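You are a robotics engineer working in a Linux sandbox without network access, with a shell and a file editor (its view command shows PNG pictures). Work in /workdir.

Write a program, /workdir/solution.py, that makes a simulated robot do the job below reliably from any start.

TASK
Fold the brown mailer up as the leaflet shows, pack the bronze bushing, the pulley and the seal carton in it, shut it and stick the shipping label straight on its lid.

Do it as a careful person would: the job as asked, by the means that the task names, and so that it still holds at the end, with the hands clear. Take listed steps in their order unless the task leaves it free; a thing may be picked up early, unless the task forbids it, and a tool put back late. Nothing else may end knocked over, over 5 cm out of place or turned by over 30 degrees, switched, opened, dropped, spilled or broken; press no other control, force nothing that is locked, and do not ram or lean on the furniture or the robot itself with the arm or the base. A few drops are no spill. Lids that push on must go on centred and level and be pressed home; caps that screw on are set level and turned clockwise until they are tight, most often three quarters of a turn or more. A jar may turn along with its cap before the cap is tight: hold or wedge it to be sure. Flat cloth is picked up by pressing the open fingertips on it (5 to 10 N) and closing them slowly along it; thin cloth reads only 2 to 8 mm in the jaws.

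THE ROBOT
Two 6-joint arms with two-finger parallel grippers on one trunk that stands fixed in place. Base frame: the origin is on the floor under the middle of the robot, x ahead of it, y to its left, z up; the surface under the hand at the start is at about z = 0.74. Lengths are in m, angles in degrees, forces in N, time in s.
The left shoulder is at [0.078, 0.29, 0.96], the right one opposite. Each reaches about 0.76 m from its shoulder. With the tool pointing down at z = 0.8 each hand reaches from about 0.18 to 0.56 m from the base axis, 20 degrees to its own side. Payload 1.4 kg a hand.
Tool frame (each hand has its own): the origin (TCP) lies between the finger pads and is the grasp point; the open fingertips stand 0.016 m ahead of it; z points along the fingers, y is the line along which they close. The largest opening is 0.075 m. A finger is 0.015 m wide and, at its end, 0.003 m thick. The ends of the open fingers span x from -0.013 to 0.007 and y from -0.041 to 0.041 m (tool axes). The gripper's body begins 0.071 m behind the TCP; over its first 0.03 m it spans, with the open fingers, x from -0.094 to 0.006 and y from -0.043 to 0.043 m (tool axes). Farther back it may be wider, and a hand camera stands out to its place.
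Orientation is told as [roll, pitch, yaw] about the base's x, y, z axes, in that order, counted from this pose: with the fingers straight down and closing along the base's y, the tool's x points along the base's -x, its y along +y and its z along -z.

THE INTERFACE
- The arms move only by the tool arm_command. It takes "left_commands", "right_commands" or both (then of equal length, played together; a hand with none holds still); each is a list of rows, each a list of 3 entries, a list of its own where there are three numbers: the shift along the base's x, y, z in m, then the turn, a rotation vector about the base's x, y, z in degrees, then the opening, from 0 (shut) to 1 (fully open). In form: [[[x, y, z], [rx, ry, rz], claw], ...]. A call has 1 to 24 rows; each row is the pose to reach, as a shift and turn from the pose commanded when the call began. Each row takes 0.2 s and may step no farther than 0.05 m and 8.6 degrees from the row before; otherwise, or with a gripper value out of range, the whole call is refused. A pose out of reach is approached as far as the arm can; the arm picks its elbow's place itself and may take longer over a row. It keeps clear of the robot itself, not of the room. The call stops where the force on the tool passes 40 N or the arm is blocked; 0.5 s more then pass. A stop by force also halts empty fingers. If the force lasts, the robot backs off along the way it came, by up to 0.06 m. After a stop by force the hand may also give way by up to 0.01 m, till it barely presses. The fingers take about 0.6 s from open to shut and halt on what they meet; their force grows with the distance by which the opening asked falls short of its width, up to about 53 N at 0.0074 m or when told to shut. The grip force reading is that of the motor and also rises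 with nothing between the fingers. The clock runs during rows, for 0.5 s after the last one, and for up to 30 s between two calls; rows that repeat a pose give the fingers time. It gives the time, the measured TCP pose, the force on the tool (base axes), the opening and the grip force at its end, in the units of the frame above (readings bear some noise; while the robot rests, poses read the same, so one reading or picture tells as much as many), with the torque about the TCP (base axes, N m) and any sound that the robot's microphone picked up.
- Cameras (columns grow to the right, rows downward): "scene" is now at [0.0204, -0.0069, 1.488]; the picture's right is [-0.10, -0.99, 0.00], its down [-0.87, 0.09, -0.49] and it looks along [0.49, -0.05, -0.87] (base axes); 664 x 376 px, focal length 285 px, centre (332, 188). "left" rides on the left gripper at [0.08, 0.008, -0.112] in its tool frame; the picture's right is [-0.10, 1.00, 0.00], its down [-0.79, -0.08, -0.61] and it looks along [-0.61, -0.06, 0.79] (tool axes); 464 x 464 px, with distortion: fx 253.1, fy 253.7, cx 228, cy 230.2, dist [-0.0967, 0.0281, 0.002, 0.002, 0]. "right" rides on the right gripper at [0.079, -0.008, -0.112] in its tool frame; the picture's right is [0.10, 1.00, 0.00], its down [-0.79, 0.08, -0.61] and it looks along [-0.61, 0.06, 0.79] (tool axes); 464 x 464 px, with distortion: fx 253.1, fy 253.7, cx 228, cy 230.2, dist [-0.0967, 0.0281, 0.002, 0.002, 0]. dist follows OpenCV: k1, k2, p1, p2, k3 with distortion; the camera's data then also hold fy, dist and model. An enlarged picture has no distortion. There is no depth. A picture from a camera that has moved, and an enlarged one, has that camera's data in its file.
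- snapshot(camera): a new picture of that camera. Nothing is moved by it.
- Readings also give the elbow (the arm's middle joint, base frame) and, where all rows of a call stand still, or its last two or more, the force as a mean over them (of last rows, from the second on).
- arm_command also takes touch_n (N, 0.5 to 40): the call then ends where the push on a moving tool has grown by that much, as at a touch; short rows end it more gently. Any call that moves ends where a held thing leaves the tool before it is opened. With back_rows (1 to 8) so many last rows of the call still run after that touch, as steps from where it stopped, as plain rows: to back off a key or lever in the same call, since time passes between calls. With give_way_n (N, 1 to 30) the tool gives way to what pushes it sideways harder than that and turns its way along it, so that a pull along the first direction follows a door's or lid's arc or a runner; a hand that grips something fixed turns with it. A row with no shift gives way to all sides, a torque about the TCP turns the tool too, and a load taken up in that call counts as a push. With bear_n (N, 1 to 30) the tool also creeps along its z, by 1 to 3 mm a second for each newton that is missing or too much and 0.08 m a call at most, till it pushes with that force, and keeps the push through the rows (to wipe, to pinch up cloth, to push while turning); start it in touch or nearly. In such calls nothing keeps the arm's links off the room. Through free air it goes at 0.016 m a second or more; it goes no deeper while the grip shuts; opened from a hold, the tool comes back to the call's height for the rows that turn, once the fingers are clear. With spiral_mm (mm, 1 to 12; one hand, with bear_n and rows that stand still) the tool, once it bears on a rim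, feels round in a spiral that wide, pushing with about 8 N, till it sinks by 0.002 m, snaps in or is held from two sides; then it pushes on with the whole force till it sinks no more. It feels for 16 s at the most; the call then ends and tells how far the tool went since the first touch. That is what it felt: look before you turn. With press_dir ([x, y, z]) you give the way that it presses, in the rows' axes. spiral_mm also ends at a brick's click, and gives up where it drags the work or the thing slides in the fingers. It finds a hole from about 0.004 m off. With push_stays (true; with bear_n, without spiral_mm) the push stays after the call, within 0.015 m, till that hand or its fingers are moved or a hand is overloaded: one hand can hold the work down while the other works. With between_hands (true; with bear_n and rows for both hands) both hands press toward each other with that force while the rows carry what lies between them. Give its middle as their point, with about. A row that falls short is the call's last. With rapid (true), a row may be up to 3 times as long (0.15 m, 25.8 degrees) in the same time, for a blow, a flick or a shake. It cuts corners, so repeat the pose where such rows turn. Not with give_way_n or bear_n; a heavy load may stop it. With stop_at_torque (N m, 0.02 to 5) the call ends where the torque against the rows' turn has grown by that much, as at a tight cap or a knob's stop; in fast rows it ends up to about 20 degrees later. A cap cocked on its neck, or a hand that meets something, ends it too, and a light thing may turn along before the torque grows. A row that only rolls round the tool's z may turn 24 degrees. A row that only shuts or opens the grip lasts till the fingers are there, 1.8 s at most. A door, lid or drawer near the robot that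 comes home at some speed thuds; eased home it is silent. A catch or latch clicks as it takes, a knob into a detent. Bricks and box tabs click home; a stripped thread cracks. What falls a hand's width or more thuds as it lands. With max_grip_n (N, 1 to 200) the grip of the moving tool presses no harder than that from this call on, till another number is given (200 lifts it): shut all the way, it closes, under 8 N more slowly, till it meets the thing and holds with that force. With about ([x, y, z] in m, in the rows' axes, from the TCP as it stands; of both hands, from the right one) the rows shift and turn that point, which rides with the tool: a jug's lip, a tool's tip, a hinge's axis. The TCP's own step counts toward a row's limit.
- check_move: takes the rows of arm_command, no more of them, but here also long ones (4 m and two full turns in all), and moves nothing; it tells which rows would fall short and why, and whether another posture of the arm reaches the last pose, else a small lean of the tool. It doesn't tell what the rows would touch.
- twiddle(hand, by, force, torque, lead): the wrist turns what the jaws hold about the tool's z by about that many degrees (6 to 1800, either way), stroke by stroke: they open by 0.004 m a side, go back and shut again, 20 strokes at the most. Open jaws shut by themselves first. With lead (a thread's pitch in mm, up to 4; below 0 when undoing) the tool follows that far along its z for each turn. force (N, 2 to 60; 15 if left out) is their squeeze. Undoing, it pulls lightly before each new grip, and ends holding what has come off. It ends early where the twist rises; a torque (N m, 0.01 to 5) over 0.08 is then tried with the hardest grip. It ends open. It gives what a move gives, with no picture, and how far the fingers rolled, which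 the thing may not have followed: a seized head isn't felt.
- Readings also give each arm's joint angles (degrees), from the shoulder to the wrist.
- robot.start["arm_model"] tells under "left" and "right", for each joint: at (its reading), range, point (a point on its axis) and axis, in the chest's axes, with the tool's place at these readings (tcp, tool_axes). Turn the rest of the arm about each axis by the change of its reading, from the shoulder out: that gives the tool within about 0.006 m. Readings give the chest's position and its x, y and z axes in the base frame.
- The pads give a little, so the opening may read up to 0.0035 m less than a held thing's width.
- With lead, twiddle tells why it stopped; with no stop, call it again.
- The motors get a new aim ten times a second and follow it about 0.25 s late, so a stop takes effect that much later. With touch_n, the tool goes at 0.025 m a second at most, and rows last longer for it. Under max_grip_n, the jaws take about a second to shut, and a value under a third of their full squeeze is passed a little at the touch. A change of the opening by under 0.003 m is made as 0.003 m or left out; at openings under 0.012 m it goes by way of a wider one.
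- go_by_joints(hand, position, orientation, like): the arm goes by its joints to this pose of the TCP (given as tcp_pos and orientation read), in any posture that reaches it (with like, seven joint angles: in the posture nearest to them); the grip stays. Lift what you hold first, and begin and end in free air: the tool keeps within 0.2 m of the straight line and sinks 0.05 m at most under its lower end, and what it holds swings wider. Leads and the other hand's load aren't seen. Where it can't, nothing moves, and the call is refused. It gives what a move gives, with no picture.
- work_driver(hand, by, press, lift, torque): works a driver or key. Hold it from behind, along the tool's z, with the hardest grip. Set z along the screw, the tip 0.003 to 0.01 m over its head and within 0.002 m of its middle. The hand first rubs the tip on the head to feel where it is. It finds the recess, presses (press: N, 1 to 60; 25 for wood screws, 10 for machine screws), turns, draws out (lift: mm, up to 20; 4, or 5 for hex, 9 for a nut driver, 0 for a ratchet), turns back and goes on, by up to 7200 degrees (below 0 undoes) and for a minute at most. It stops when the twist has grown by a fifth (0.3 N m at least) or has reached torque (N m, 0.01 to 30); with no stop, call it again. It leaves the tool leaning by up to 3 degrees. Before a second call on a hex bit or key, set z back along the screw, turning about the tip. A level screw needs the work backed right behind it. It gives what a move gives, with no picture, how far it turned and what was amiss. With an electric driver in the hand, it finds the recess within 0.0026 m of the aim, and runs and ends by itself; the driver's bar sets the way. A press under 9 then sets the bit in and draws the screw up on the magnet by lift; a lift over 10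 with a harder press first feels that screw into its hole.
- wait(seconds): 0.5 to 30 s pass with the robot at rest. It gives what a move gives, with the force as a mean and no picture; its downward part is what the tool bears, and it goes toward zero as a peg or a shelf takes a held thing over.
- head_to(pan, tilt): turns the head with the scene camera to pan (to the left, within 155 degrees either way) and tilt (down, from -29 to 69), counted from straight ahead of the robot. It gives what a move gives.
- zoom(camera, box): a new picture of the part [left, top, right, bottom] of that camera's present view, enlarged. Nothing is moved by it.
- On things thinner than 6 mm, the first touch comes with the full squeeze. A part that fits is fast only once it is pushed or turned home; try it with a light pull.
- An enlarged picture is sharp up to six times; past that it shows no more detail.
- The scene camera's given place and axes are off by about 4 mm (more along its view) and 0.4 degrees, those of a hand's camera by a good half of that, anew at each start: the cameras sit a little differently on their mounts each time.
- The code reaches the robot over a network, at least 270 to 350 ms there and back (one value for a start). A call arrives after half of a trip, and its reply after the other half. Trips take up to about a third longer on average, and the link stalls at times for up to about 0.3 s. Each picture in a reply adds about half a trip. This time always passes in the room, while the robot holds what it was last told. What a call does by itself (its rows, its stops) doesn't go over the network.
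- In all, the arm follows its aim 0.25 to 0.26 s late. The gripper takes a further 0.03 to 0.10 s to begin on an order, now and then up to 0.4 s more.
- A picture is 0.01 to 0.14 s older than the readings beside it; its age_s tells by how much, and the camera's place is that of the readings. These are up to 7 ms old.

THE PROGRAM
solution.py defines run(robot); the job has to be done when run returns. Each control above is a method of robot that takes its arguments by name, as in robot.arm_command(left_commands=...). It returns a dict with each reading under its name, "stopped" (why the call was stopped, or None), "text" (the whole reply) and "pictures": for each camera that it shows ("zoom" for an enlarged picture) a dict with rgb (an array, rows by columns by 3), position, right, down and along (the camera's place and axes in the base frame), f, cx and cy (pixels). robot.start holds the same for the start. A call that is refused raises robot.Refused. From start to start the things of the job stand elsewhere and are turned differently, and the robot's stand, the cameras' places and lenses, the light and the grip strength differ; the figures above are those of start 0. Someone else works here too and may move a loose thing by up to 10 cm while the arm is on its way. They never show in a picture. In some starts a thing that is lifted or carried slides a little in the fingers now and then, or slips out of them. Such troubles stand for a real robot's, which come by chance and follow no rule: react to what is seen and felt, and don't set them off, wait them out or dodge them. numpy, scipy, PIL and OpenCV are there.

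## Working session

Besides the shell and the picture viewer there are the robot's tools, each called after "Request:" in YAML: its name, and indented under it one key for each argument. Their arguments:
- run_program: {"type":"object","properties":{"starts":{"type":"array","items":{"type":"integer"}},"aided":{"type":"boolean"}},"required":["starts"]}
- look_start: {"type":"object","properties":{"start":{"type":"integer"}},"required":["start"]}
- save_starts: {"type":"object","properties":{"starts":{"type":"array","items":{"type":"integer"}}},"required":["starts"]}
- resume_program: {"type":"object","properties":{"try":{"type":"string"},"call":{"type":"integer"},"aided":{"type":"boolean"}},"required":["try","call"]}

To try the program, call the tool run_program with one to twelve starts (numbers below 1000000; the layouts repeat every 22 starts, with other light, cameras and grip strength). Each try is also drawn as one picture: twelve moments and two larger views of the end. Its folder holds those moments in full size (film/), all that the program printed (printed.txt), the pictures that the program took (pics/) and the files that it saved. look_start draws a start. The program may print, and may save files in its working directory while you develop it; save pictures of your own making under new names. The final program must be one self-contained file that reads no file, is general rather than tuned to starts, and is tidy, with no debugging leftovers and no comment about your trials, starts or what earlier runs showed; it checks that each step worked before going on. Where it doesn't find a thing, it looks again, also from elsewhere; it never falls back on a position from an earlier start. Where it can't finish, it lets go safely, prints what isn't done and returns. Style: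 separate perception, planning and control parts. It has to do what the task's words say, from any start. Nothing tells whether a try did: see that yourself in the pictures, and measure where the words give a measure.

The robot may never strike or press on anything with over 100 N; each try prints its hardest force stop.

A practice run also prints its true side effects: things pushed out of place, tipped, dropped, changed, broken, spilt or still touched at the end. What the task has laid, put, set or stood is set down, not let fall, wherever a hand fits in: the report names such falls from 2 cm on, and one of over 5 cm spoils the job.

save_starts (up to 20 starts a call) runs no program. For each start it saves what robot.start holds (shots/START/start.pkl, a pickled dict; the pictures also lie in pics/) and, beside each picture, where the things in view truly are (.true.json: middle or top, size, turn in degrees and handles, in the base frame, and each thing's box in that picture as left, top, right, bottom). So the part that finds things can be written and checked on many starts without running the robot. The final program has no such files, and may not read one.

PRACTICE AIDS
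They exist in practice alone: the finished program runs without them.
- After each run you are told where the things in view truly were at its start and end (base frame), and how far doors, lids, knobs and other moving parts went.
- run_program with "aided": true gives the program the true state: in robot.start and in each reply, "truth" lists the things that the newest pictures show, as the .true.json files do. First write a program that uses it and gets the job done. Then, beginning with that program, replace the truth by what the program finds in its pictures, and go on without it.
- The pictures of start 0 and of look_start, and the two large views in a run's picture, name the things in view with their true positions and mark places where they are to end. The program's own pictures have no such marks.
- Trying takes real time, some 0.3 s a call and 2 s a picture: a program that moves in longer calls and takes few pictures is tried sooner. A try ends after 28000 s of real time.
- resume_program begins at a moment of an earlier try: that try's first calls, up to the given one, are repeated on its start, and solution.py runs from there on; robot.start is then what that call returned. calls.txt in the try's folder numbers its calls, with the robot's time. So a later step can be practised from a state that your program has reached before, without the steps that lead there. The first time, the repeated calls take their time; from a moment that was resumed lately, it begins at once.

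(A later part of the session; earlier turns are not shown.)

```bash
cd /workdir && cat src/62_strokes.py src/66_hands.py
```

```text
# ======================================================================================
# Planning: attitudes and ways of the hands
# ======================================================================================


class Touch(NamedTuple):
    """A waypoint of a stroke of the shut fingertips, which leaves the tool's attitude to the planner."""
    place: np.ndarray
    mailers: list  # the shapes that the mailer may have by then
    toward: np.ndarray = NO_PUSH  # the way in which the fingertips face the card
    force: float = 0.0
    back: float = 0.0  # how far the tool is drawn back along its length
    attitudes: np.ndarray = None  # the only tool axes allowed


def sample_attitudes(count=110, steepest=72):
    """Tool axes spread evenly over all leans and rolls."""
    leans = np.degrees(np.arccos(np.linspace(1, cos(steepest), count)))
    return np.array([
        leaning((cos(137.5 * n), sin(137.5 * n)), lean, (cos(roll), sin(roll)))
        for n, lean in enumerate(leans) for roll in range(0, 360, 18)
    ])


ATTITUDES = sample_attitudes()
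NEARBY_TURNS = Rotation.from_rotvec(np.random.default_rng(0).normal(0, 5 * DEG, (200, 3))).as_matrix()


def tips_for(touch, axes):
    """The fingertips' middle when their leading corner is at a touch's place."""
    lead = np.tanh(3 * touch.toward @ axes)
    corner = np.stack([1.5 + 5.5 * lead[..., 0], 3 * lead[..., 1], np.full(lead.shape[:-1], touch.back / MM)], -1) * MM
    return touch.place - (axes @ corner[..., None])[..., 0]


def shortfall(room, scale):
    """A cost that grows with the room that is missing, at the worst place and at all of them."""
    missing = (np.minimum(room, 0) / scale) ** 2
    return 0.7 * missing.max(-1) + 0.3 * missing.sum(-1)


def padded(balls):
    """Balls of an arm, grown by their share of the gap that the two arms keep."""
    return np.concatenate([balls[..., :3], balls[..., 3:] + np.minimum(1.4 * balls[..., 3:], 0.02)], -1)


def strain(chain, joints, push):
    """The cost of a push: the soft joints have to be commanded far beyond their posture."""
    bend = chain.push_torques(joints, push) / SERVO_STIFFNESS
    commanded = chain.balls(joints + bend, 0.0)[:-12]
    return ((np.linalg.norm(bend) / (15 * DEG)) ** 2 + shortfall(room_to_body(commanded), 2.5 * MM)
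            + (max(4 - chain.margin(joints + bend), 0) / 1.5) ** 2)


def clear_of(aim):
    """Where a hand waits before it takes an aim, and after it."""
    return raised(drawn_back(aim, 0.05), 0.02)._replace(push=NO_PUSH)


def require_room(hand, cost, limit=150):
    if cost > limit:
        raise Failure(f"the {hand} hand has no room for its work")


class Planner:
    """Finds attitudes and ways that keep an arm within its reach and off everything that it is not to touch."""

    def __init__(self, arms, belief):
        self.arms, self.belief = arms, belief
        self.target = None  # the thing that a hand is to come close to

    def obstacles(self):
        """Balls that fill what stands on the table."""
        balls = [np.zeros(4)]
        for name, sighting in self.belief.things.items():
            if name == LABEL:
                rows = (0.025, 0.05, 0.085) if name == self.target else (-0.02, 0.01, 0.05, 0.085)
                balls += [np.r_[sighting.at((x, y, -0.023)), 0.022 if name == self.target else 0.03] for x in (-0.04, 0, 0.04) for y in rows]
            elif name != self.target and is_inside(self.belief.mailer(), sighting):
                balls += [np.r_[point, 0.0] for point in sighting.at(SHAPES[name] * [0.65, 0.65, 0] + 8 * MM * UP)]
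            elif name != self.target:
                balls.append(np.r_[sighting.place, 0.025])
        return np.array(balls)

    def idle(self, hand):
        """The balls of an arm at rest."""
        return self.swept(hand, [rest_aim(hand)])

    def costs(self, hand, tips, axes, width, mailers, others=None, caution=1.0, leeway=0.0):
        """How bad poses are (under 1: good, over 20: unfit), and their joint readings.

        Caution multiplies the room that the hand keeps behind its fingertips; leeway is more room all round, for each pose.
        """
        arm = self.arms[hand]
        others = self.arms[other(hand)].balls() if others is None else others
        joints = arm.postures(tips, axes)
        margins = np.minimum(arm.chain.margin(joints), np.nan_to_num(arm.chain.solve(tips, axes)[:, 2] / DEG) - 22)
        costs, fit = np.full(len(tips), np.inf), margins > 3
        if not fit.any():
            return costs, joints
        shape = hand_balls(width)
        spare, leeway = caution * np.clip(0.12 * (-shape[:, 2] - 4 * MM), 0, 8 * MM), np.broadcast_to(leeway, len(tips))[:, None]
        costs[fit] = (np.maximum(14 - margins[fit], 0) / 4) ** 2 + 0.5 * (1 + axes[fit, 2, 2])
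        balls, links = carried(shape, tips[fit], axes[fit]), arm.chain.link_balls(joints[fit])
        numbers = np.flatnonzero(fit)

        def add(cost):
            """Add to the costs, and drop the poses that have become hopeless."""
            nonlocal numbers, balls, links
            costs[numbers] += cost
            keep = costs[numbers] < 40 + 2 * costs[numbers].min()
            costs[numbers[~keep]] += 1000
            numbers, balls, links = numbers[keep], balls[keep], links[keep]

        def forward():
            return np.concatenate([balls, links[:, :5]], 1)

        def large():
            return np.concatenate([balls[:, shape[:, 3] > 5 * MM], links], 1)

        add(shortfall(balls[..., 2] - balls[..., 3] - 2 * spare / caution - leeway[numbers] - TABLE_Z, 3 * MM) + shortfall(room_to_body(forward()), 4 * MM)
            + shortfall(self.belief.table.back - 0.01 - large()[..., 0] - large()[..., 3], 5 * MM)
            + shortfall(np.linalg.norm(links[:, 5:, :3] - balls[:, -1:, :3], axis=2) - 0.085, 5 * MM))
        rods = [ends @ np.swapaxes(axes[numbers], 1, 2) + tips[numbers, None] for ends in hand_rods(width)]
        add(np.max([shortfall(-m.pierced(*rods), 1.5 * MM) for m in mailers], 0))
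        spares = np.r_[spare, [caution * 8 * MM] * 5] + leeway[numbers]
        add(np.max([shortfall(m.distance(forward()[..., :3]) - forward()[..., 3] - spares, 3 * MM) for m in mailers], 0))
        add(shortfall(gaps(padded(large()), padded(others[others[:, 3] > 5 * MM])), 5 * MM))
        add(shortfall(gaps(forward(), self.obstacles()) - np.maximum(leeway[numbers], 12 * MM), 3 * MM))
        return costs, joints

    def choose(self, hand, sequences, shapes, others=None, penalties=0.0):
        """The cost and the number of the best of some sequences of aims, at whose stages the mailer has given shapes."""
        worst = np.zeros(len(sequences))
        for aims, mailers in zip(zip(*sequences), shapes):
            tips, axes, widths, _ = map(np.array, zip(*aims))
            costs, joints = self.costs(hand, tips, axes, widths.max(), mailers, others)
            costs += [strain(CHAINS[hand], q, aim.push) if aim.push.any() and cost < 100 else 0 for aim, q, cost in zip(aims, joints, costs)]
            worst = np.maximum(worst, costs)
        return (worst + penalties).min(), int((worst + penalties).argmin())

    def stroke(self, hand, phases, others=None):
        """The aims of the best way through the touches, phase by phase."""
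        total, postures, history = np.zeros(1), None, []
        for touch in sum(phases, []):
            axes = ATTITUDES if touch.attitudes is None else touch.attitudes
            tips = tips_for(touch, axes)
            costs, joints = self.costs(hand, tips, axes, 0.0, touch.mailers, others)
            best = np.argsort(costs)[:min(500, (costs < 1000).sum())]
            if len(best) == 0:
                raise Failure(f"the {hand} hand finds no way to {np.round(touch.place, 3)}")
            steps = np.zeros((1, len(best))) if postures is None else cdist(postures, joints[best]) / DEG
            steps = (steps / 22) ** 2 + (np.maximum(steps - 28, 0) / 4) ** 2
            ways = total[:, None] + steps
            total, postures = ways.min(0) + costs[best], joints[best]
            history.append((axes[best], ways.argmin(0), costs[best], tips[best], touch))
        aims, worst, index = [], 0.0, total.argmin()
        for axes, before, costs, tips, touch in history[::-1]:
            aims.append(Aim(tips[index], axes[index], 0.0, touch.force * touch.toward))
            worst, index = max(worst, costs[index]), before[index]
        require_room(hand, worst)
        return [[aims.pop() for _ in phase] for phase in phases]

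    def swept(self, hand, aims):
        """The larger balls that an arm fills on its way through aims."""
        arm = self.arms[hand]
        balls = np.vstack([arm.balls(arm.postures(aim.tip, aim.axes), aim.width) for aim in aims])
        return balls[balls[:, 3] > 5 * MM]

    def hold(self, hand, places, force, mailers, others):
        """The best way to hold the card down at one of some places while the other arm works."""
        chain, options = CHAINS[hand], []

        def rate(place, axes, count):
            tips = tips_for(Touch(place, None, -UP), axes)
            costs, joints = self.costs(hand, tips, axes, 0.0, mailers, others, 1.8)
            best = np.argsort(costs)[:min(count, (costs < 1000).sum())]
            costs = costs[best] + self.costs(hand, tips[best] - 0.05 * axes[best, :, 2] + 0.02 * UP, axes[best], 0.0, mailers[:1], None, 1.8)[0]
            for cost, index in zip(costs, best):
                options.append((cost + strain(chain, joints[index], -force * UP), place, Aim(tips[index], axes[index], 0.0)))
            options.sort(key=lambda option: option[0])

        for place in places:
            rate(place, ATTITUDES[ATTITUDES[:, 2, 2] < -cos(52)], 30)
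        for _, place, aim in options[:4]:
            rate(place, NEARBY_TURNS @ aim.axes, 10)
        require_room(hand, options[0][0] if options else np.inf, 600)
        return options[0][2]

    def route(self, hand, aim, low=False):
        """Aims between which the arm can swing joint by joint from where it is to another aim; with a load, low ones."""
        arm, mailers = self.arms[hand], [self.belief.mailer(), self.belief.mailer(self.belief.seen)]
        here, width = arm.aim(), max(aim.width or 0.0, arm.width)
        start, goal = arm.row.wanted, arm.joints_for(aim.tip, aim.axes)
        if goal is None:
            raise Failure(f"the {hand} hand cannot reach {np.round(aim.tip, 3)}")

        def rate(joints):
            tips, axes = arm.poses(joints)
            apart = np.minimum(np.linalg.norm(tips - here.tip, axis=1), np.linalg.norm(tips - aim.tip, axis=1))
            costs = self.costs(hand, tips, axes, width, mailers, leeway=np.clip(0.25 * apart, 0.002, 0.03))[0]
            return np.clip(costs - 1.5, 0, 500) + low * np.maximum(tips[:, 2] - max(here.tip[2], aim.tip[2]) - 0.04, 0) / 0.1

        def edge_cost(first, second):
            return rate(np.linspace(first, second, 3 + int(np.abs(second - first).max() / (4 * DEG)))[1:-1]).sum()

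        if edge_cost(start, goal) < 0.3:
            return [aim]
        handy = [ready_aim(hand)] + [shifted(end, far) for end in (here, aim) for shifted in (raised, drawn_back) for far in (0.04, 0.08, 0.14)]
        handy = np.array([arm.postures(point.tip, point.axes) for point in handy])
        random = np.random.default_rng(0)
        scattered = start + random.uniform(size=(200, 1)) * (goal - start) + random.normal(size=(200, 6)) * [18, 20, 22, 22, 22, 12] * DEG
        handy, scattered = (joints[arm.chain.margin(joints) > 6] for joints in (handy, scattered))
        postures = np.vstack([start, goal, handy, scattered[rate(scattered) <= 0.3 * low][:40]])
        tips, axes = arm.poses(postures)
        return [Aim(tips[number], axes[number], aim.width) for number in cheapest_path(postures, edge_cost)[1:-1]] + [aim]


def cheapest_path(postures, edge_cost, patience=150):
    """The numbers of the postures on the best way from the first to the second; edges are rated as they come up."""
    weights = 0.3 + cdist(postures, postures, "chebyshev") / (40 * DEG)
    rated = np.zeros(weights.shape, bool)
    while True:
        before = dijkstra(np.where(rated | (rated.sum() < 2 * patience), weights, np.inf), indices=0, return_predecessors=True)[1]
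        path = [1]
        while path[0] != 0:
            path.insert(0, before[path[0]])
        unrated = [(a, b) for a, b in zip(path, path[1:]) if not rated[a, b]]
        if not unrated:
            return path
        for a, b in unrated:
            weights[a, b] = weights[b, a] = weights[a, b] + edge_cost(postures[a], postures[b])
            rated[a, b] = rated[b, a] = True


# ======================================================================================
# Control: what the hands do
# ======================================================================================


class Hands:
    def __init__(self, rig, planner):
        self.rig, self.planner, self.arms = rig, planner, rig.arms
        self.gripping = set()
        self.holder = None  # the hand that holds the work still
        self.keeping = None  # a hand that must not let go, come what may

    def travel(self, hand, aim, hold=0):
        self.rig.swing({hand: self.planner.route(hand, aim, hand in self.gripping)}, hold)

    def retire(self):
        """Take both hands out of the picture, the one that held the work last."""
        for hand in sorted(HANDS, key=lambda hand: hand == self.holder):
            if np.linalg.norm(self.arms[hand].aim().tip - rest_aim(hand).tip) > 0.03:
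                self.travel(hand, rest_aim(hand))
            if self.arms[hand].adrift:
                self.rig.resync(hand)
        self.holder = None

    def enter(self, hand, aims):
        """Travel to the first aim and go on through the others to the last, which is next to the card."""
        self.travel(hand, aims[0])
        if len(aims) > 2:
            self.rig.move(hand, *aims[1:-1])
        self.rig.approach(hand, aims[-1])

    def follow(self, hand, aims, stride=1, limit=0.02, step=10 * MM, blocked=np.inf, offset=NO_PUSH):
        """Go through aims, taking out after every few what the soft arm has lagged. Returns the last correction."""
        for start in range(0, len(aims), stride):
            part = aims[start:start + stride]
            self.rig.move(hand, *[aim._replace(tip=aim.tip + offset) for aim in part], step=step, hold=1, may_slip=3)
            lag = part[-1].tip - self.arms[hand].pose()[0]
            if np.linalg.norm(lag) > blocked:
                raise Failure(f"the {hand} hand is held up")
            offset = offset + 0.7 * lag
            offset = offset * min(1, limit / max(np.linalg.norm(offset), 1e-9))
        return offset

    def press_to(self, hand, aim, way):
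        """Push on along a way till the fingertips have got as far as an aim."""
        beyond = 0.0
        for _ in range(4):
            lag = (aim.tip - self.arms[hand].pose()[0]) @ way
            if lag < 1.5 * MM or beyond > 0.02:
                return
            beyond += lag
            self.rig.move(hand, aim._replace(tip=aim.tip + beyond * way), step=4 * MM, hold=2)

    def retrace(self, hand, aims, away=None):
        """Go back through aims without pushing, then away, by default along the tool."""
        aims = [aim._replace(push=NO_PUSH) for aim in aims[::-1]]
        self.rig.move(hand, *aims, step=12 * MM, hold=1)
        self.withdraw(hand, -0.06 * aims[-1].axes[:, 2] if away is None else away)

    def withdraw(self, hand, way, *first):
        """After some first aims, go as much of a way as the arm's reach allows."""
        aim = self.arms[hand].aim()
        shares = [share for share in (1, 0.8, 0.6, 0.4, 0.2) if self.arms[hand].joints_for(aim.tip + share * way, aim.axes) is not None]
        self.rig.move(hand, *first, Aim(aim.tip + max(shares, default=0) * way))

    def hover(self, hand, aim):
        self.travel(hand, clear_of(aim))

    def hold_down(self, hand, aim, force):
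        self.holder = hand
        self.rig.move(hand, raised(aim, 7 * MM), hold=1)
        self.rig.move(hand, aim, Aim(push=-force * UP), step=4 * MM, hold=1)

    def relax(self, hand):
        """Stop pushing, and stay where the fingertips have got to."""
        self.rig.move(hand, Aim(self.arms[hand].pose()[0]), hold=2, may_slip=3)

    def ease(self, hand):
        """Take the sideways strain out of a hand that presses on something, so that it drags nothing as it leaves."""
        arm = self.arms[hand]
        aim = arm.aim()
        tip, axes = arm.pose()
        return [Aim(tip, axes, None, aim.push), Aim(tip, axes, None, aim.push), Aim(), Aim(tip + 8 * MM * UP)]

    def let_go(self, hand):
        aim = self.arms[hand].aim()
        self.withdraw(hand, clear_of(aim).tip - aim.tip, *self.ease(hand))

    def grip(self, hand, force, width=0.0, push=NO_PUSH):
        """Shut the fingers with a force. Returns their opening."""
        self.gripping.add(hand)
        self.rig.move(hand, Aim(width=width, push=push), hold=8, max_grip_n=force)
        return self.arms[hand].width

    def open(self, hand, width, push=NO_PUSH):
        self.rig.move(hand, Aim(width=width, push=push), hold=2, may_slip=1, max_grip_n=200)
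        self.gripping.discard(hand)

    def release(self, hand, width=0.04):
        """Stop pushing, open the fingers and draw them back."""
        self.relax(hand)
        self.open(hand, width)
        self.withdraw(hand, -0.06 * self.arms[hand].aim().axes[:, 2])

    def back_out(self, hand):
        """Get a hand clear of the work from wherever it has come to be."""
        aim = Aim(*self.arms[hand].pose())
        if aim.tip[2] < TABLE_Z + 0.2:
            for goal in (raised(drawn_back(aim, 0.06), 0.015), raised(aim, 0.05)):
                with contextlib.suppress(Failure):
                    self.rig.move(hand, aim, goal, hold=1)
                    return

    def recover(self):
        """Let go and bring both arms to rest after a move has gone wrong."""
        order = sorted(HANDS, key=lambda hand: hand == self.holder)
        for hand in order:
            if hand in self.gripping and hand != self.keeping:
                with contextlib.suppress(Failure):
                    self.open(hand, min(self.arms[hand].width + 0.015, JAW_SPAN))
            self.back_out(hand)
        for hand in order:
            for _ in range(3):
                try:
                    self.travel(hand, rest_aim(hand), hold=2)
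                    self.rig.resync(hand)
                    break
                except Failure:
                    self.back_out(hand)
```

```bash
cd /workdir && sed -n 300,556p src/64_folds.py
```

```text
        for slant, camera in itertools.product((40, 50, 60, 70, 80), (-1, 1)):
            spot = SIGN[side] * (130 - 17 * sin(slant)), 188 - 17 * cos(slant)
            aims = twisting(wing, stages, [NO_PUSH] * len(stages), spot, SIGN[side] * slant, camera)
            to_wing = mailer.on_panel(wing, *spot) - aims[1].tip
            sequences.append([aim._replace(tip=aim.tip + to_wing) for aim in aims[:2]] + aims[2:])
        cost, number = planner.choose(side, sequences, [[mailer]] * 2 + [[stage] for stage in stages[1:]], others)
        options.append((cost + ((lean - lid) / 8) ** 2, side, sequences[number]))
    return best_option(options)[1]


def wing_touches(mailer, side):
    """Entry behind a half-folded wing, and the stroke that presses it flat on the lid, which sways and gives."""
    wing = side + " lid wing"
    start, lid, spot = mailer.angles[wing], mailer.angles["lid"], (SIGN[side] * 123, 164)
    first, second = (touch_on(mailer, wing, spot, {wing: start - behind}, shapes=[{}, {"lid": lid + 6}]) for behind in (30, 12))
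    fold = [second]
    for angle in [*np.linspace(start + 8, 135, 6), 150, 163, 172, 174]:
        sway = np.interp(angle, [start, start + 20, 105, 135, 150, 163, 172, 174], [lid, lid + 7, lid, lid - 7, *(min(lid - 12, -36) - np.array([0, 7, 14, 18]))])
        ahead = {wing: min(angle, 172), "lid": sway}
        fold.append(touch_on(mailer, wing, spot, ahead, (0.4 * angle + 30) / 41))
    return [coming_to(first), fold]


def astride(mailer, front, rear, camera, lean, push=NO_PUSH):
    """Jaws whose fingertips are at two places, one behind the other."""
    across = mailer.way(1, 0, 0)
    along = np.cross(unit(rear - front), across)
    axes = tool_axes(along * cos(lean) - across * sin(lean), camera * (across * cos(lean) + along * sin(lean)))
    return Aim((front + rear) / 2, axes, np.linalg.norm(rear - front), push)


DRAWING_STAGES = 5  # of those below, the ones in which an open lid pulls the box forward


def shutting(mailer):
    """The stages of shutting the lid: its shape, the places of the front and the rear fingertip, and their push.

    The front finger draws the lid over by its tuck flap, takes that afresh near its end and folds it till it has passed
    behind the front wall; then it lets go, and the rear finger presses the lid down.
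    """
    lid, tuck, stages = mailer.angles["lid"], mailer.angles["tuck flap"], []

    def add(lid, tuck, down_flap, off_flap, tuck_force, lid_force):
        shape = mailer.folded({"lid": lid, "tuck flap": tuck})
        front, rear = shape.on_panel("tuck flap", 0, 214.2 + down_flap, -1.4 - off_flap), shape.on_panel("lid", 0, 179, -1.4)
        if lid < 30:
            slope = np.interp(lid, [0, 30], [10, 0])
            rear = front + 0.058 * mailer.way(0, cos(slope), sin(slope))
        elif lid > 70:
            front = rear - 0.058 * mailer.way(0, cos(12), sin(12))
        stages.append((shape, front, rear, tuck_force * shape.face("tuck flap") + lid_force * shape.face("lid")))

    if lid < 20:
        add(lid, tuck, 24, 0, 0, 0)
        for angle, more, down_flap, force in ((-12, 0, 24, 0.3), (5, 3, 26, 0.5), (18, 8, 30, 1), (29, 12, 34, 1.5)):
            if angle > lid + 8:
                add(angle, tuck + more, down_flap, 0, force, 0)
        add(40, tuck + 10, 34, 0, 0.5, 1)
    landing, spring = max(lid, 46), np.interp(lid, [0, 45], [2, 0])
    add(landing, tuck, 38, 9, 0, spring)
    for share in (0, 1 / 3, 2 / 3, 1):
        add(landing + share * (48 - landing), tuck + 4 + share * (108 - tuck), 38, 0, 2.8 * share, spring)
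    for stage in ((54, 117, 38, 0, 3, 2.5), (60, 117, 38, 0, 3, 3), (66, 113, 35, 0, 2.5, 3), (68, 105, 30, 13, 0, 3),
                  (76, 100, 0, 0, 0, 4), (84, 95, 0, 0, 0, 5), (90, 90, 0, 0, 0, 8)):
        add(*stage)
    return stages


def plan_shut(planner, mailer):
    """The hand and the aims that swing the lid down while they steer the tuck flap in behind the front wall."""
    stages, ways = shutting(mailer), list(itertools.product((-1, 1), (-30, -20, -10, 0, 10, 20, 30)))
    sequences = [[astride(mailer, front, rear, *way, push) for _, front, rear, push in stages] for way in ways]
    sequences = [[drawn_back(aims[0], 0.04)._replace(push=NO_PUSH), *aims] for aims in sequences]
    loose = [[aim._replace(tip=aim.tip + 4 * MM * UP, width=aim.width + 4 * MM, push=NO_PUSH) for aim in aims] for aims in sequences]
    options = []
    for hand in HANDS:
        cost, number = planner.choose(hand, loose, [[stage[0]] for stage in stages[:1] + stages], planner.idle(other(hand)),
                                      np.array([(lean / 30) ** 2 for _, lean in ways]))
        options.append((cost, hand, sequences[number]))
    return best_option(options)


def backing_touches(mailer, hand, end):
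    """Entry of a fingertip that stands next to the front or the back wall, so that the box cannot slide that way."""
    shapes = [mailer] + [shape for shape, *_ in shutting(mailer)[:DRAWING_STAGES]] * (end == "front")
    return [coming_to(Touch(mailer.at(SIGN[hand] * 25, SIGN[end] * (BOTTOM_Y + 5), 35), shapes, mailer.way(0, -SIGN[end], 0)))]


def press_touches(mailer):
    """Entry and push that press the nearly shut lid home."""
    lid = min(mailer.angles["lid"], 80)
    first = touch_on(mailer, "lid", (0, 200), {"lid": lid - 8}, shapes=[{}])
    push = [touch_on(mailer, "lid", (0, 200), {"lid": angle, "tuck flap": 182 - angle}, force) for angle, force in ((lid, 1), (84, 4), (90, 10))]
    return [coming_to(first, 0.04)[::2], push]


# ======================================================================================
# Planning: the parts and the label
# ======================================================================================

CLEAR_X, CLEAR_Y = 71.0, -40.0  # the wings and the tuck flap come down beyond these lines


class Carry(NamedTuple):
    take: Aim
    put: Aim
    width: float


def above(aim, height):
    """An aim some way up, half along the tool's lean, with the fingers left as they are."""
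    return Aim(aim.tip + height * aim.axes[:, 2] * [0.5, 0.5, 1] / aim.axes[2, 2], aim.axes)


def plan_take(planner, name, width, headings):
    """The cost of the left hand's best grip on a part, as upright as it can be, and that grip."""
    place, grips, leans = planner.belief.things[name].place, [], np.array([0, 12, 20, 28, 36, 44, 50])
    for lean, heading in itertools.product(leans, headings):
        axes = leaning((cos(heading), sin(heading)), lean, (cos(heading), sin(heading)))
        beyond = (2.5 - 17 * sin(lean)) * np.array([cos(heading), sin(heading), 0])  # so that the pads' middle meets the part's
        grips.append(Aim(place + (beyond + (2 + 7 * sin(lean)) * UP) * MM, axes, width + 0.025))
    cost, number = planner.choose("left", [[raised(aim, 3 * MM), drawn_back(aim, 0.08)] for aim in grips],
                                  [[planner.belief.mailer()]] * 2, None, np.repeat(leans / 8, len(headings)) ** 2)
    return cost, grips[number]


def plan_put(planner, name, take, places, width):
    """The cost and the aim of setting a part down at one of some places: narrow way along the box, maybe tilted on its rim."""
    mailer = planner.belief.mailer()
    body = (planner.belief.things[name].at(SHAPES[name]) - take.tip) @ take.axes
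    tilts = np.degrees(np.arccos(np.clip(ATTITUDES[:, 2] @ take.axes[2], -1, 1)))
    puts, penalties = [], []
    for place, number in itertools.product(places, np.flatnonzero(tilts < 28)):
        points = body @ ATTITUDES[number].T
        puts.append(Aim(place - np.r_[points[:, :2].mean(0), points[:, 2].min()], ATTITUDES[number], width))
        penalties.append((tilts[number] / 10) ** 2 + (max(np.ptp(points @ mailer.axes[:, 0]) - 0.042, 0) / (2 * MM)) ** 2)
    sequences = [[above(put, height)._replace(width=width) for height in (0.002, 0.04, 0.08)] for put in puts]
    cost, number = planner.choose("left", sequences, [[mailer]] * 3, None, np.array(penalties))
    return cost, puts[number]


def plan_carry(planner, name, places, opening):
    """How a part is taken and set down at one of some places."""
    yaw, options = planner.belief.things[name].yaw, []
    ways = [(0.04, (yaw, yaw + 180)), (0.05, (yaw - 90, yaw + 90))] if name == CARTON else [(np.ptp(SHAPES[name][:, 0]), range(0, 360, 15))]
    for width, headings in ways:
        take_cost, take = plan_take(planner, name, width, headings)
        put_cost, put = plan_put(planner, name, take, places, width + opening)
        options.append((take_cost + put_cost, "left", Carry(take, put, width)))
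    return best_option(options)[1]


def outline_in(mailer, name, sighting):
    """The upper outline of a part in the mailer's frame, in mm."""
    shape = SHAPES[name]
    return (sighting.at(shape[shape[:, 2] > 0.01]) - mailer.origin) @ mailer.axes / MM


def is_inside(mailer, sighting):
    return (np.abs((sighting.place - mailer.origin) @ mailer.axes)[:2] < [0.08, 0.045]).all()


def way_from_flaps(mailer, name, sighting):
    """How far a part in the box has to go, in mm of the box's frame, to be out of the way of the lid's flaps."""
    (left, front, _), (right, _, _) = (end(outline_in(mailer, name, sighting), axis=0) for end in (np.min, np.max))
    return np.array([max(-CLEAR_X - left, 0) + min(CLEAR_X - right, 0), max(CLEAR_Y - front, 0), 0])


def slots_for(belief, name):
    """Places in the box for a part: the carton in the middle, the round ones half way between it and the wings."""
    mailer, x = belief.mailer(), -5.0
    if name != CARTON:
        sign = 1 if name == PULLEY else -1
        edge = (sign * outline_in(mailer, CARTON, belief.things[CARTON])[:, 0]).max()
        x = sign * min((edge + CLEAR_X) / 2, CLEAR_X - 5 - np.hypot(*SHAPES[name][-1, :2]) / MM)
    return [mailer.at(x, y, 2.8) for y in (0, 5, 10, 15)]


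def sliding_touches(mailer, sighting, way):
    """Entry and stroke of a fingertip that presses on a part in the box and draws it some way."""
    top = sighting.place + 0.017 * UP
    shift = mailer.way(*(way + 8 * unit(way))) * MM
    return [coming_to(Touch(top + 0.008 * UP, [mailer], -UP)), [Touch(top + share * shift, [mailer], -UP, 3.0) for share in (0, 0, 1)]]


LID_TOP = 66.0
LABEL_X = 20.0  # the label's middle lies so far to the right on the lid
LABEL_STRIP = 70 / 3  # the label bends in about so many mm
LABEL_CORNER = 27.0  # it is held so far off its middle line, on the side toward which the fingers widen


def label_grip(label, along, free, skew, lean, camera):
    """The grip on a label's near corner when a line across it lies flat and some length of it rises to the fingertips."""
    slope = turn(UP, label.yaw) @ turn((1, 0, 0), lean - 90)
    axes = tool_axes(slope @ [sin(skew), cos(skew), 0], camera * slope @ [cos(skew), -sin(skew), 0])
    return Aim(label.at((-camera * LABEL_CORNER * MM, along * MM, 0)) - free * MM * slope[:, 1], axes, 0.03)


def peeling(label, skew, lean, camera):
    """Aims that take the corner standing out of the feeder, shut on it, roll it up from the side and lift the label off."""
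    take = label_grip(label, -22, 0, skew, lean, camera)
    shut = label_grip(label, LABEL_STRIP - 35, 10, skew, lean, camera)._replace(width=0.0)
    pivot, roll = label.at((-camera * 13 * MM, 0, 0)), turn(turn(UP, label.yaw)[:, 1], camera * 22)
    rolled = Aim(pivot + roll @ (shut.tip - pivot), roll @ shut.axes, 0.0)
    return [drawn_back(take, 0.035), take, shut, rolled, raised(rolled, 0.014), raised(rolled, 0.028), raised(shut, 0.07)]


def label_place(mailer):
    return Sighting(mailer.at(LABEL_X, 0, LID_TOP), mailer.yaw, 1.0)


def laying(mailer, skew, lean, camera):
    """Aims that lay the label on the lid from its far edge on."""
    return [label_grip(label_place(mailer), 35 - n * LABEL_STRIP, 57 - n * LABEL_STRIP, skew, lean, camera)._replace(width=0.0) for n in range(3)]


def slipping_off(mailer, last):
    """Aims that draw the opened fingers off the laid label's near edge."""
    return [last._replace(tip=last.tip + mailer.way(*way), width=0.012) for way in ((0, -0.03, 0.016), (0.03, -0.03, 0.04))]


def dabs(planner, mailer):
    """Aims with which the left fingertips press the label on all over."""
    places = [mailer.at(LABEL_X + x, y, LID_TOP) for x, y in ((0, 0), (24, 22), (24, -2), (24, -25), (0, -25), (-24, -25), (-24, -2), (-24, 22))]
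    axes = planner.hold("left", places[1:2], 5, [mailer], None).axes
    return [Aim(tips_for(Touch(place, None, -UP), axes), axes, 0.0) for place in places]


def plan_label(planner, mailer):
    """The cost of the best way with the label, the aims that peel it off its feeder, and the skew, lean and camera side for laying it."""
    label, options, leans = planner.belief.things[LABEL], [], np.array([45, 52, 60])
    planner.target = LABEL
    for skew, camera in itertools.product((0, -8, 8, -16, 16, -24, 24), (1, -1)):
        takes = [peeling(label, skew, lean, camera) for lean in leans]
        take_cost, take = planner.choose("right", takes, [[mailer]] * len(takes[0]), None, (leans - 45) / 10)
        lays = [[raised(aim, 6 * MM) for aim in laying(mailer, skew, lean, camera)] for lean in leans]
        lays = [aims + slipping_off(mailer, aims[-1]) for aims in lays]
        lay_cost, lay = planner.choose("right", lays, [[mailer]] * 5, None, np.abs(leans - 52) / 10)
        options.append((min(take_cost + lay_cost + (skew / 12) ** 2, 1000), takes[take], (skew, leans[lay], camera)))
    planner.target = None
    return min(options, key=lambda option: option[0])


def swivelled(mailer, degrees):
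    """The shut box after a push near the right end of its front wall."""
    pivot = mailer.at(-35, 0, 0)
    return mailer.moved((pivot + turn(UP, degrees) @ (mailer.origin - pivot))[:2], mailer.yaw + degrees)


def swivel_touches(mailer, degrees):
    """Entry and push that turn the shut box to the left."""

    def touch(angle, gap=0.0):
        shape = swivelled(mailer, angle)
        return Touch(shape.at(72, -BOTTOM_Y - 3 - gap, 35), [shape], shape.way(0, 1, 0))

    return [coming_to(touch(0, 14)), [touch(angle) for angle in np.linspace(0, degrees, 4)]]
```

```bash
cd /workdir && cat src/60_plans.py
```

```text
# ======================================================================================
# Planning: where the work is done
# ======================================================================================


def rest_aim(hand):
    """Out of the scene camera's way."""
    side = CHAINS[hand].side
    return Aim(np.array([0.26, 0.50 * side, 0.96]), turn(UP, 20 * side) @ DOWN, 0.0)


def ready_aim(hand, width=0.0):
    return Aim(np.array([0.30, 0.32 * CHAINS[hand].side, 0.95]), DOWN, width)


def leaning(toward, lean, camera_side):
    """Axes of a tool whose wrist leans from the vertical toward a level direction."""
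    level = unit([toward[0], toward[1], 0])
    return turn(np.cross(UP, level), lean) @ tool_axes(-UP, unit([camera_side[0], camera_side[1], 0]))


def room_to_body(balls):
    """How far balls keep from the plate on which the arms stand."""
    return np.maximum(balls[..., 0] - 0.18, balls[..., 2] - 0.895) - balls[..., 3]


def free_sweep(arm, start, end, other_balls, table):
    """Whether an arm keeps off the robot and off whatever may stand on the table between two postures."""
    for joints in np.linspace(start, end, 8):
        balls = arm.chain.balls(joints, 0.0)
        floor = TABLE_Z + np.where(balls[:, 1] < -0.04, 0.11, 0.05)
        if ((balls[:, 2] - balls[:, 3] < floor).any() or balls[:, 0].max() > table.back - 0.06
                or gap_between(balls, other_balls) < 0.05 or room_to_body(balls[:-12]).min() < 0.015):
            return False
    return True


def calibration_aims(arm, other_arm, mailer, table, count):
    """Poses from which a hand's camera sees the flat blank, with the joints set as differently as may be."""
    random, options = np.random.default_rng(0), []
    other_balls = other_arm.chain.balls(other_arm.joints, other_arm.width)
    for _ in range(600):
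        axes = leaning(random.normal(size=2), random.uniform(0, 55), random.normal(size=2))
        gaze = axes @ [-0.61, 0, 0.79]
        tip = mailer.at(0, 25, 0) - random.uniform(0.22, 0.36) * gaze + axes @ (FINGERTIP - HAND_CAMERA)
        joints = arm.joints_for(tip, axes) if gaze[2] < -0.6 and tip[2] > TABLE_Z + 0.06 else None
        if joints is None or arm.chain.margin(joints) < 8 or joints[2] < 52 * DEG:  # a stretched arm reads less truly
            continue
        if free_sweep(arm, arm.joints, joints, other_balls, table):
            options.append((joints, Aim(tip, axes)))
    visited, aims = [arm.joints], []
    while options and len(aims) < count:
        novelty = [min(np.linalg.norm((joints - seen) * [1, 1, 1, 1, 1.5, 0.5]) for seen in visited) for joints, _ in options]
        joints, aim = options.pop(int(np.argmax(novelty)))
        if free_sweep(arm, visited[-1], joints, other_balls, table):
            visited.append(joints)
            aims.append(aim)
    return aims


class Stand(NamedTuple):
    """Where the mailer stands: the middle of its bottom, and its yaw."""
    x: float
    y: float
    yaw: float

    def at(self, points):
        """The places of points given in the mailer's frame."""
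        return np.array(points) @ turn(UP, self.yaw).T + [self.x, self.y, TABLE_Z]

    def holds(self, mailer, shift, degrees):
        return np.hypot(*(mailer.origin[:2] - self[:2])) < shift and abs(wrap(mailer.yaw - self.yaw)) < degrees

    @staticmethod
    def of(mailer):
        return Stand(*mailer.origin[:2], mailer.yaw)


def room_for_blank(stand, belief):
    """How far the flat blank would keep from the label feeder and from what stands at the back."""
    rim, label = stand.at(RIM_POINT[::3]), belief.things[LABEL]
    beside = np.abs((rim - label.at(FEEDER_MIDDLE)) @ turn(UP, label.yaw))[:, :2] - 0.06
    return min(np.where(beside.max(1) > 0, np.linalg.norm(np.maximum(beside, 0), axis=1), beside.max(1)).min(),
               belief.table.back - rim[:, 0].max() + 0.01)


def clear_of_feeder(belief, x, yaw):
    return max([Stand(x, y, yaw) for y in np.arange(0.05, 0.2, 0.01)], key=lambda stand: min(room_for_blank(stand, belief), 0.03))


def stand_for_tuck(belief):
    """With the tuck flap within easy reach of the left hand."""
    return clear_of_feeder(belief, max(0.40, belief.table.front + 0.065), -35)


def stand_for_walls(belief):
    """Turned so that one hand gets under the lid from the side while the other holds the bottom."""
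    return clear_of_feeder(belief, min(max(0.39, belief.table.front + 0.075), belief.table.back - 0.285), -60)


def stand_for_sides(belief):
    """Square to the robot, with room for the right hand between the mailer and the feeder."""
    return Stand(max(0.40, belief.table.front + 0.045), 0.135, -90)


def stand_for_lid(belief):
    """Within the reach of both hands from above."""
    return Stand(max(0.395, belief.table.front + 0.055), 0.03, -90)


TURNING_POINT = np.array([0.0, 0.035, 0.0])  # the middle of the flat blank's outline


def stands_along(corners, step=15.0):
    """Stands on the way through corners (x, y of the turning point, yaw), at most a step of yaw or 2 mm a degree apart."""
    poses = [corners[0]]
    for a, b in zip(corners, corners[1:]):
        count = int(np.ceil(max(abs(b[2] - a[2]), np.hypot(*(b - a)[:2]) / (2 * MM)) / step - 1e-6))
        poses += list(np.linspace(a, b, count + 1)[1:])
    return [Stand(*(pose[:2] - turn(UP, pose[2])[:2] @ TURNING_POINT), pose[2]) for pose in poses]


def drag_route(belief, goal):
    """The corners of a way along which the flat blank can be dragged and turned to a stand."""
    mailer = belief.mailer()
    start, end = Stand.of(mailer).at(TURNING_POINT)[:2], goal.at(TURNING_POINT)[:2]
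    need = min(room_for_blank(Stand.of(mailer), belief), room_for_blank(goal, belief), 0.025) - 0.003
    swing, routes = wrap(goal.yaw - mailer.yaw), []
    for yaw in (mailer.yaw + swing, mailer.yaw + swing - 360 * np.sign(swing)):
        first, last = np.r_[start, mailer.yaw], np.r_[end, yaw]
        routes.append([first, last])
        for pivot in [(end[0] + x, y) for x in (-0.04, -0.02, 0.0, 0.04) for y in np.arange(0.0, 0.24, 0.03)]:
            before, after = np.r_[pivot, mailer.yaw], np.r_[pivot, yaw]
            routes += [[first, before, last], [first, after, last], [first, before, after, last]]

    def cost(route):
        stands = stands_along(route)
        room = min(room_for_blank(stand, belief) for stand in stands)
        return len(stands) + 2 * len(route) + 2000 * max(need - room, 0)

    return min(routes, key=cost)


def work_zone(belief, route):
    """Places on the table that the mailer or the fingers will pass over."""
    blank = np.vstack([RIM_POINT[::3], 0.6 * RIM_POINT[::6]])
    walls, sides = stand_for_walls(belief), stand_for_sides(belief)
    return np.vstack([stand.at(blank) for stand in stands_along(route) + [walls]] + [
        sides.at(blank[blank[:, 1] < 0.12]),
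        walls.at([(-0.13, y, 0) for y in (0.1, 0.16, 0.22, 0.27)]),
        sides.at([(-0.27, y, 0) for y in (-0.04, 0.0, 0.04)]),
    ])


def room_from(zone, place):
    return np.linalg.norm((zone - place)[:, :2], axis=1).min()


def parking_places(belief, zone, name):
    """Bare places outside the work zone where a part can wait, the best first."""
    others = np.array([sighting.place for key, sighting in belief.things.items() if key != name])

    def cost(place):
        reach = np.hypot(*(place - CHAINS["left"].base)[:2])
        return (max(0.065 - room_from(zone, place), 0) * 30 + max(0.08 - room_from(others, place), 0) * 40
                + max(abs(reach - 0.41) - 0.07, 0) * 6 - min(room_from(zone, place), 0.12))

    table = belief.table
    places = [np.array([x, y, TABLE_Z]) for x in np.arange(table.front + 0.05, table.back - 0.07, 0.015) for y in np.arange(0.25, 0.6, 0.015)]
    return sorted(filter(table.is_bare, places), key=cost)


DRAG_FORCE = 8.0
DRAG_PANELS = [name for name in NAMES if name != "bottom" and not name.endswith("top")]


def drag_path(aim, start, end):
    """The aims with which a fingertip, pressed on the card, goes along as the blank moves from one stand to another."""
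    swing, first, last = wrap(end.yaw - start.yaw), start.at(TURNING_POINT), end.at(TURNING_POINT)
    shares = np.linspace(0, 1, max(3, int(abs(swing) / 10) + 2))
    tips = np.array([first + share * (last - first) + turn(UP, share * swing) @ (aim.tip - first) for share in shares])
    drags = np.gradient(tips, axis=0)
    drags = 0.55 * drags / np.maximum(np.linalg.norm(drags, axis=1), 2 * MM)[:, None]
    return [Aim(tip, turn(UP, share * swing) @ aim.axes, 0.0, DRAG_FORCE * (drag - UP)) for share, tip, drag in zip(shares, tips, drags)]


def plan_drag(planner, mailer, goal):
    """Where and how the two fingertips are set on the flat blank to drag it to a stand.

    They hold little better than the table does, so they go far apart and on small panels, whose corners travel as they do.
    """
    start, options = Stand.of(mailer), {hand: [] for hand in HANDS}
    swing = wrap(goal.yaw - start.yaw)
    for name, hand in itertools.product(DRAG_PANELS, HANDS):
        outline = np.c_[PANELS[name].outline, np.full(len(PANELS[name].outline), CARD)]
        points = np.vstack([(outline.min(0) + outline.max(0)) / 2, outline])
        before, after = start.at(points), goal.at(points)
        if min(before[0, 0], after[0, 0]) < planner.belief.table.front + 0.015 or mailer.angles[name] > 8:
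            continue
        to_base, ways = CHAINS[hand].base - (before[0] + after[0]) / 2, list(itertools.product((0, 12, 27, 42), (0, 90, 180, 270)))
        aims = [Aim(before[0], turn(UP, -swing / 2) @ leaning(to_base, lean, turn(UP, roll) @ to_base), 0.0) for lean, roll in ways]
        paths = [[raised(path[step], 3 * MM) for step in (0, len(path) // 2, -1)] for path in (drag_path(aim, start, goal) for aim in aims)]
        cost, number = planner.choose(hand, paths, [[mailer]] * 3, planner.idle(other(hand)), np.array([(lean / 30) ** 2 for lean, _ in ways]))
        if cost < 30:
            travel = np.linalg.norm(after - before, axis=1)
            options[hand].append((cost, travel[0], travel[1:].mean(), aims[number], [planner.swept(hand, [aim]) for aim in paths[number]]))
    best = (np.inf, None)
    for left, right in itertools.product(*options.values()):
        cost = left[0] + right[0] + 60 * (left[2] + right[2]) / (left[1] + right[1]) - 60 + 1 / max(np.linalg.norm(left[3].tip - right[3].tip), MM)
        if cost < best[0] and all(gap_between(padded(a), padded(b)) > 0.01 for a, b in zip(left[4], right[4])):
            best = cost, dict(zip(HANDS, (left[3], right[3])))
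    require_room("right", best[0])
    return best[1]
```

```bash
cd /workdir && cat src/50_rig.py
```

```text
# ======================================================================================
# Control: moving the fingertips to true poses with soft arms
# ======================================================================================

NO_PUSH = np.zeros(3)
ROWS_PER_CALL = 24


class Stopped(Failure):
    """The robot ended a move early."""


def row_of(stop):
    """The number of the row in which a call was stopped."""
    found = re.search(r"row (\d+)", stop)
    return int(found[1]) if found else 1


class Aim(NamedTuple):
    """A waypoint of the fingertips' middle. What is None stays as it was; a push must be repeated."""
    tip: np.ndarray = None
    axes: np.ndarray = None
    width: float = None
    push: np.ndarray = NO_PUSH


def raised(aim, height):
    return aim._replace(tip=aim.tip + height * UP)


def drawn_back(aim, distance):
    return aim._replace(tip=aim.tip - distance * aim.axes[:, 2])


class Row(NamedTuple):
    """One step of an arm: the joint readings wanted and the command that brings them about."""
    wanted: np.ndarray
    command: np.ndarray
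    width: float
    push: np.ndarray
    sliding: np.ndarray  # which way each joint last slid, -1 to 1


class Arm:
    def __init__(self, hand, belief, reply):
        self.hand, self.chain, self.belief = hand, CHAINS[hand], belief
        self.read(reply)
        self.row = Row(self.joints, self.joints, min(self.width, JAW_SPAN), NO_PUSH, np.zeros(6))
        self.adrift = False  # whether a stop has left the robot's command to this arm uncertain

    def read(self, reply):
        self.joints = np.delete(reply[self.hand + "_joint angles"], 2) * DEG
        self.width = reply[self.hand + "_gripper_width"]
        self.force = np.array(reply[self.hand + "_contact_force"])

    def stay_here(self):
        self.row = Row(self.joints, self.joints, self.row.width, NO_PUSH, np.zeros(6))
        self.adrift = True

    def errors(self, joints, push):
        """True joint angles less those read, while the fingertips push with a force."""
        bending = self.belief.mean[FLEX[self.hand]] * self.chain.push_torques(joints, push)
        return self.belief.joint_errors(self.hand, joints) - bending

    def pose_at(self, joints, push=NO_PUSH):
        tip, axes = self.chain.tip(joints + self.errors(joints, push))
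        return tip + self.belief.mean[BASE_SHIFT[self.hand]], axes

    def pose(self):
        """Where the fingertips are."""
        return self.pose_at(self.joints, self.row.push)

    def aim(self):
        """Where the fingertips were last sent."""
        return Aim(*self.pose_at(self.row.wanted, self.row.push), self.row.width, self.row.push)

    def postures(self, tips, axes):
        """About the joint readings for many poses at once."""
        return self.chain.solve(tips - self.belief.mean[BASE_SHIFT[self.hand]], axes) - self.belief.mean[OFFSETS[self.hand]]

    def poses(self, joints):
        """About the fingertips' poses for many joint readings at once."""
        tips, axes = self.chain.tips(joints + self.belief.mean[OFFSETS[self.hand]])
        return tips + self.belief.mean[BASE_SHIFT[self.hand]], axes

    def joints_for(self, tip, axes, push=NO_PUSH):
        """The joint readings at which the fingertips truly have a pose, or None."""
        true = self.chain.solve(tip - self.belief.mean[BASE_SHIFT[self.hand]], axes)
        if np.isnan(true).any():
            return None
        joints = true - self.errors(true - self.errors(true, push), push)
        return joints if self.chain.margin(joints) > 0 else None

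    def balls(self, joints=None, width=None):
        """The room that the arm takes up, now or at other readings."""
        joints, width = self.joints if joints is None else joints, self.width if width is None else width
        return self.chain.balls(joints + self.errors(joints, NO_PUSH), width) + np.r_[self.belief.mean[BASE_SHIFT[self.hand]], 0]

    def row_after(self, last, wanted, width, push):
        sliding = np.clip(last.sliding + (wanted - last.wanted) / (0.25 * DEG), -1, 1)
        command = wanted + sliding * self.chain.friction(wanted) + self.chain.push_torques(wanted, push) / SERVO_STIFFNESS
        return Row(wanted, command, width, push, sliding)

    def line(self, last, start, end, count):
        """Rows along a straight line between two aims."""
        rows, swing = [], log_rot(end.axes @ start.axes.T)
        for share in np.arange(1, count + 1) / count:
            tip, push = start.tip + share * (end.tip - start.tip), start.push + share * (end.push - start.push)
            wanted = self.joints_for(tip, exp_rot(share * swing) @ start.axes, push)
            if wanted is None:
                raise Failure(f"the {self.hand} hand cannot reach {np.round(tip, 3)}")
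            last = self.row_after(last, wanted, start.width + share * (end.width - start.width), push)
            rows.append(last)
        return rows

    def sweep(self, last, wanted, width):
        """Rows along a straight line of the joints."""
        first, count = last, int(np.abs(wanted - last.wanted).max() / (6 * DEG)) + 1
        rows = []
        for share in np.arange(1, count + 1) / count:
            last = self.row_after(last, first.wanted + share * (wanted - first.wanted), width, NO_PUSH)
            rows.append(last)
        return rows

    def miss(self):
        """From the fingertips to their aim, along the tool's axes."""
        tip, axes = self.pose()
        return (self.aim().tip - tip) @ axes

    def correction(self):
        """A row that takes out, with the wrist, what the sticking of the joints has left across the tool."""
        row, change = self.row, np.zeros(6)
        slopes = self.chain.tip_slopes(self.joints)[3:5] @ self.pose()[1][:, :2]
        change[3:5] = np.linalg.solve(slopes @ slopes.T + 1e-4 * np.eye(2), slopes @ self.miss()[:2])
        moved = np.abs(change) > 0.15 * DEG
        onward = moved & (change * row.sliding > 0)
        command = np.where(onward, row.command + change, row.command)
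        command = np.where(moved & ~onward, self.joints + change + np.sign(change) * self.chain.friction(self.joints), command)
        return row._replace(command=command, sliding=np.where(moved, np.sign(change), row.sliding))

    def step_between(self, first, second):
        """The shift and turn (degrees) of the commanded TCP from one row to another."""
        (start, start_axes), (end, end_axes) = (self.chain.forward(row.command)[:2] for row in (first, second))
        return end - start, log_rot(end_axes @ start_axes.T) / DEG


class Rig:
    """The robot's controls, in true poses."""

    def __init__(self, robot, belief):
        self.robot = robot
        self.arms = {hand: Arm(hand, belief, robot.start) for hand in HANDS}
        self.clicks = 0

    def call(self, control, **arguments):
        try:
            reply = getattr(self.robot, control)(**arguments)
        except self.robot.Refused as refusal:
            raise Stopped(str(refusal))
        for arm in self.arms.values():
            arm.read(reply)
        self.clicks += "click" in str(reply.get("heard"))
        return reply

    def play(self, rows, hold=0, may_slip=0, **options):
        """Run rows for one or both hands, then rest for some more."""
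        count = max(map(len, rows.values())) + hold
        rows = {hand: self.led(hand_rows + hand_rows[-1:] * (count - len(hand_rows))) for hand, hand_rows in rows.items()}
        steps = self.shortened([self.arms[hand] for hand in rows], zip(*rows.values()))
        while steps:
            part, steps = steps[:ROWS_PER_CALL], steps[ROWS_PER_CALL:]
            done = [[self.arms[hand].row for hand in rows]] + part
            reply = self.send(dict(zip(rows, zip(*part))), options)
            trouble = reply["stopped"] or next((f"{key}: {reply[key]}" for key in reply if "reach" in key), None)
            if trouble:
                number = min(row_of(trouble), len(part))
                left = dict(zip(rows, map(list, zip(*done[number:] + steps))))
                left = {hand: left.get(hand, [arm.row]) for hand, arm in self.arms.items()}
                for hand, row in zip(rows, done[number - 1]):
                    self.arms[hand].row = row
                for hand in self.arms if reply["stopped"] else rows:
                    self.arms[hand].stay_here()
                if may_slip and "held thing left" in trouble:
                    return self.play(left, 1, may_slip - 1, **options)
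                raise Stopped(trouble)
        return reply

    def send(self, rows, options):
        commands = {
            hand + "_commands": [
                [*(v.tolist() for v in self.arms[hand].step_between(self.arms[hand].row, row)), float(np.clip(row.width / JAW_SPAN, 0, 1))]
                for row in hand_rows
            ]
            for hand, hand_rows in rows.items()
        }
        reply = self.call("arm_command", **commands, **options)
        for hand, hand_rows in rows.items():
            self.arms[hand].row = hand_rows[-1]
        return reply

    @staticmethod
    def led(rows):
        """The same rows with the slow wrist joints commanded a little early."""
        return [a._replace(command=a.command + WRIST_DELAY * (b.wanted - a.wanted)) for a, b in zip(rows, rows[1:] + rows[-1:])]

    @staticmethod
    def shortened(arms, steps):
        """The same steps, with those divided that are longer than the robot allows."""
        result, last = [], [arm.row for arm in arms]
        for step in steps:
            sizes = [arm.step_between(a, b) for arm, a, b in zip(arms, last, step)]
            count = 1 + int(max(max(np.linalg.norm(shift) / 0.046, np.linalg.norm(swing) / 8.0) for shift, swing in sizes))
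            for share in np.arange(1, count + 1) / count:
                result.append([b._replace(command=a.command + share * (b.command - a.command)) for a, b in zip(last, step)])
            last = step
        return result

    def move_together(self, paths, step=20 * MM, spin=5.0, hold=0, **options):
        """Lead the hands through equally many aims, in straight lines of at most step and spin a row."""
        starts = {hand: self.arms[hand].aim() for hand in paths}
        rows = {hand: [self.arms[hand].row] for hand in paths}
        for aims in zip(*paths.values()):
            ends, count = {}, 1
            for (hand, start), aim in zip(starts.items(), aims):
                end = ends[hand] = Aim(*(old if new is None else new for old, new in zip(start, aim)))
                count = max(count, np.linalg.norm(end.tip - start.tip) / step, np.linalg.norm(end.push - start.push) / 4,
                            np.linalg.norm(log_rot(end.axes @ start.axes.T)) / DEG / spin)
            for hand in paths:
                rows[hand] += self.arms[hand].line(rows[hand][-1], starts[hand], ends[hand], int(np.ceil(count - 0.01)))
            starts = ends
        return self.play({hand: rows[hand][1:] for hand in paths}, hold, **options)

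    def move(self, hand, *aims, **options):
        return self.move_together({hand: aims}, **options)

    def approach(self, hand, aim):
        """Go to an aim next to something, slowly at the last, and settle there."""
        way = aim.tip - self.arms[hand].aim().tip
        if np.linalg.norm(way) > 0.02:
            self.move(hand, aim._replace(tip=aim.tip - 0.015 * unit(way)))
        self.move(hand, aim, step=5 * MM, hold=2)
        self.settle(hand)

    def swing(self, routes, hold=0):
        """Take hands through free air by way of far-off aims, joint by joint."""
        rows = {}
        for hand, aims in routes.items():
            arm = self.arms[hand]
            rows[hand] = [arm.row]
            for aim in aims:
                wanted, last = arm.joints_for(aim.tip, aim.axes), rows[hand][-1]
                if wanted is None:
                    raise Failure(f"the {hand} hand cannot reach {np.round(aim.tip, 3)}")
                rows[hand] += [last] + arm.sweep(last, wanted, last.width if aim.width is None else aim.width)
        self.play({hand: hand_rows[2:] for hand, hand_rows in rows.items()}, hold)

    def settle(self, *hands, within=1.2 * MM, tries=3):
        """Work hands that hang free closer to their aims."""
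        for _ in range(tries):
            arms = [self.arms[hand] for hand in hands]
            rows = {arm.hand: [arm.correction()] for arm in arms if np.linalg.norm(arm.miss()[:2]) > within}
            if not rows:
                return
            self.play(rows, hold=1)

    def view(self, name, box=None):
        """A new picture of a camera, or of a part of its field."""
        if box is None:
            picture = self.robot.snapshot(camera=name)["pictures"][name]
        else:
            picture = self.robot.zoom(camera=name, box=[int(round(side)) for side in box])["pictures"]["zoom"]
        return View(name, picture, {hand: arm.joints for hand, arm in self.arms.items()},
                    {hand: arm.width for hand, arm in self.arms.items()})

    def turn_head(self, pan, tilt):
        self.call("head_to", pan=pan, tilt=tilt)

    def wait(self, seconds):
        self.call("wait", seconds=seconds)

    def resync(self, hand):
        """After a stop, make the robot's command to a free arm agree with the arm's readings again."""
        reply, arm = self.call("wait", seconds=0.5), self.arms[hand]
        arm.stay_here()
        self.call("go_by_joints", hand=hand, position=list(reply[hand + "_tcp_pos"]),
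                  orientation=list(reply[hand + "_orientation"]), like=list(reply[hand + "_joint angles"]))
        arm.adrift = False
```

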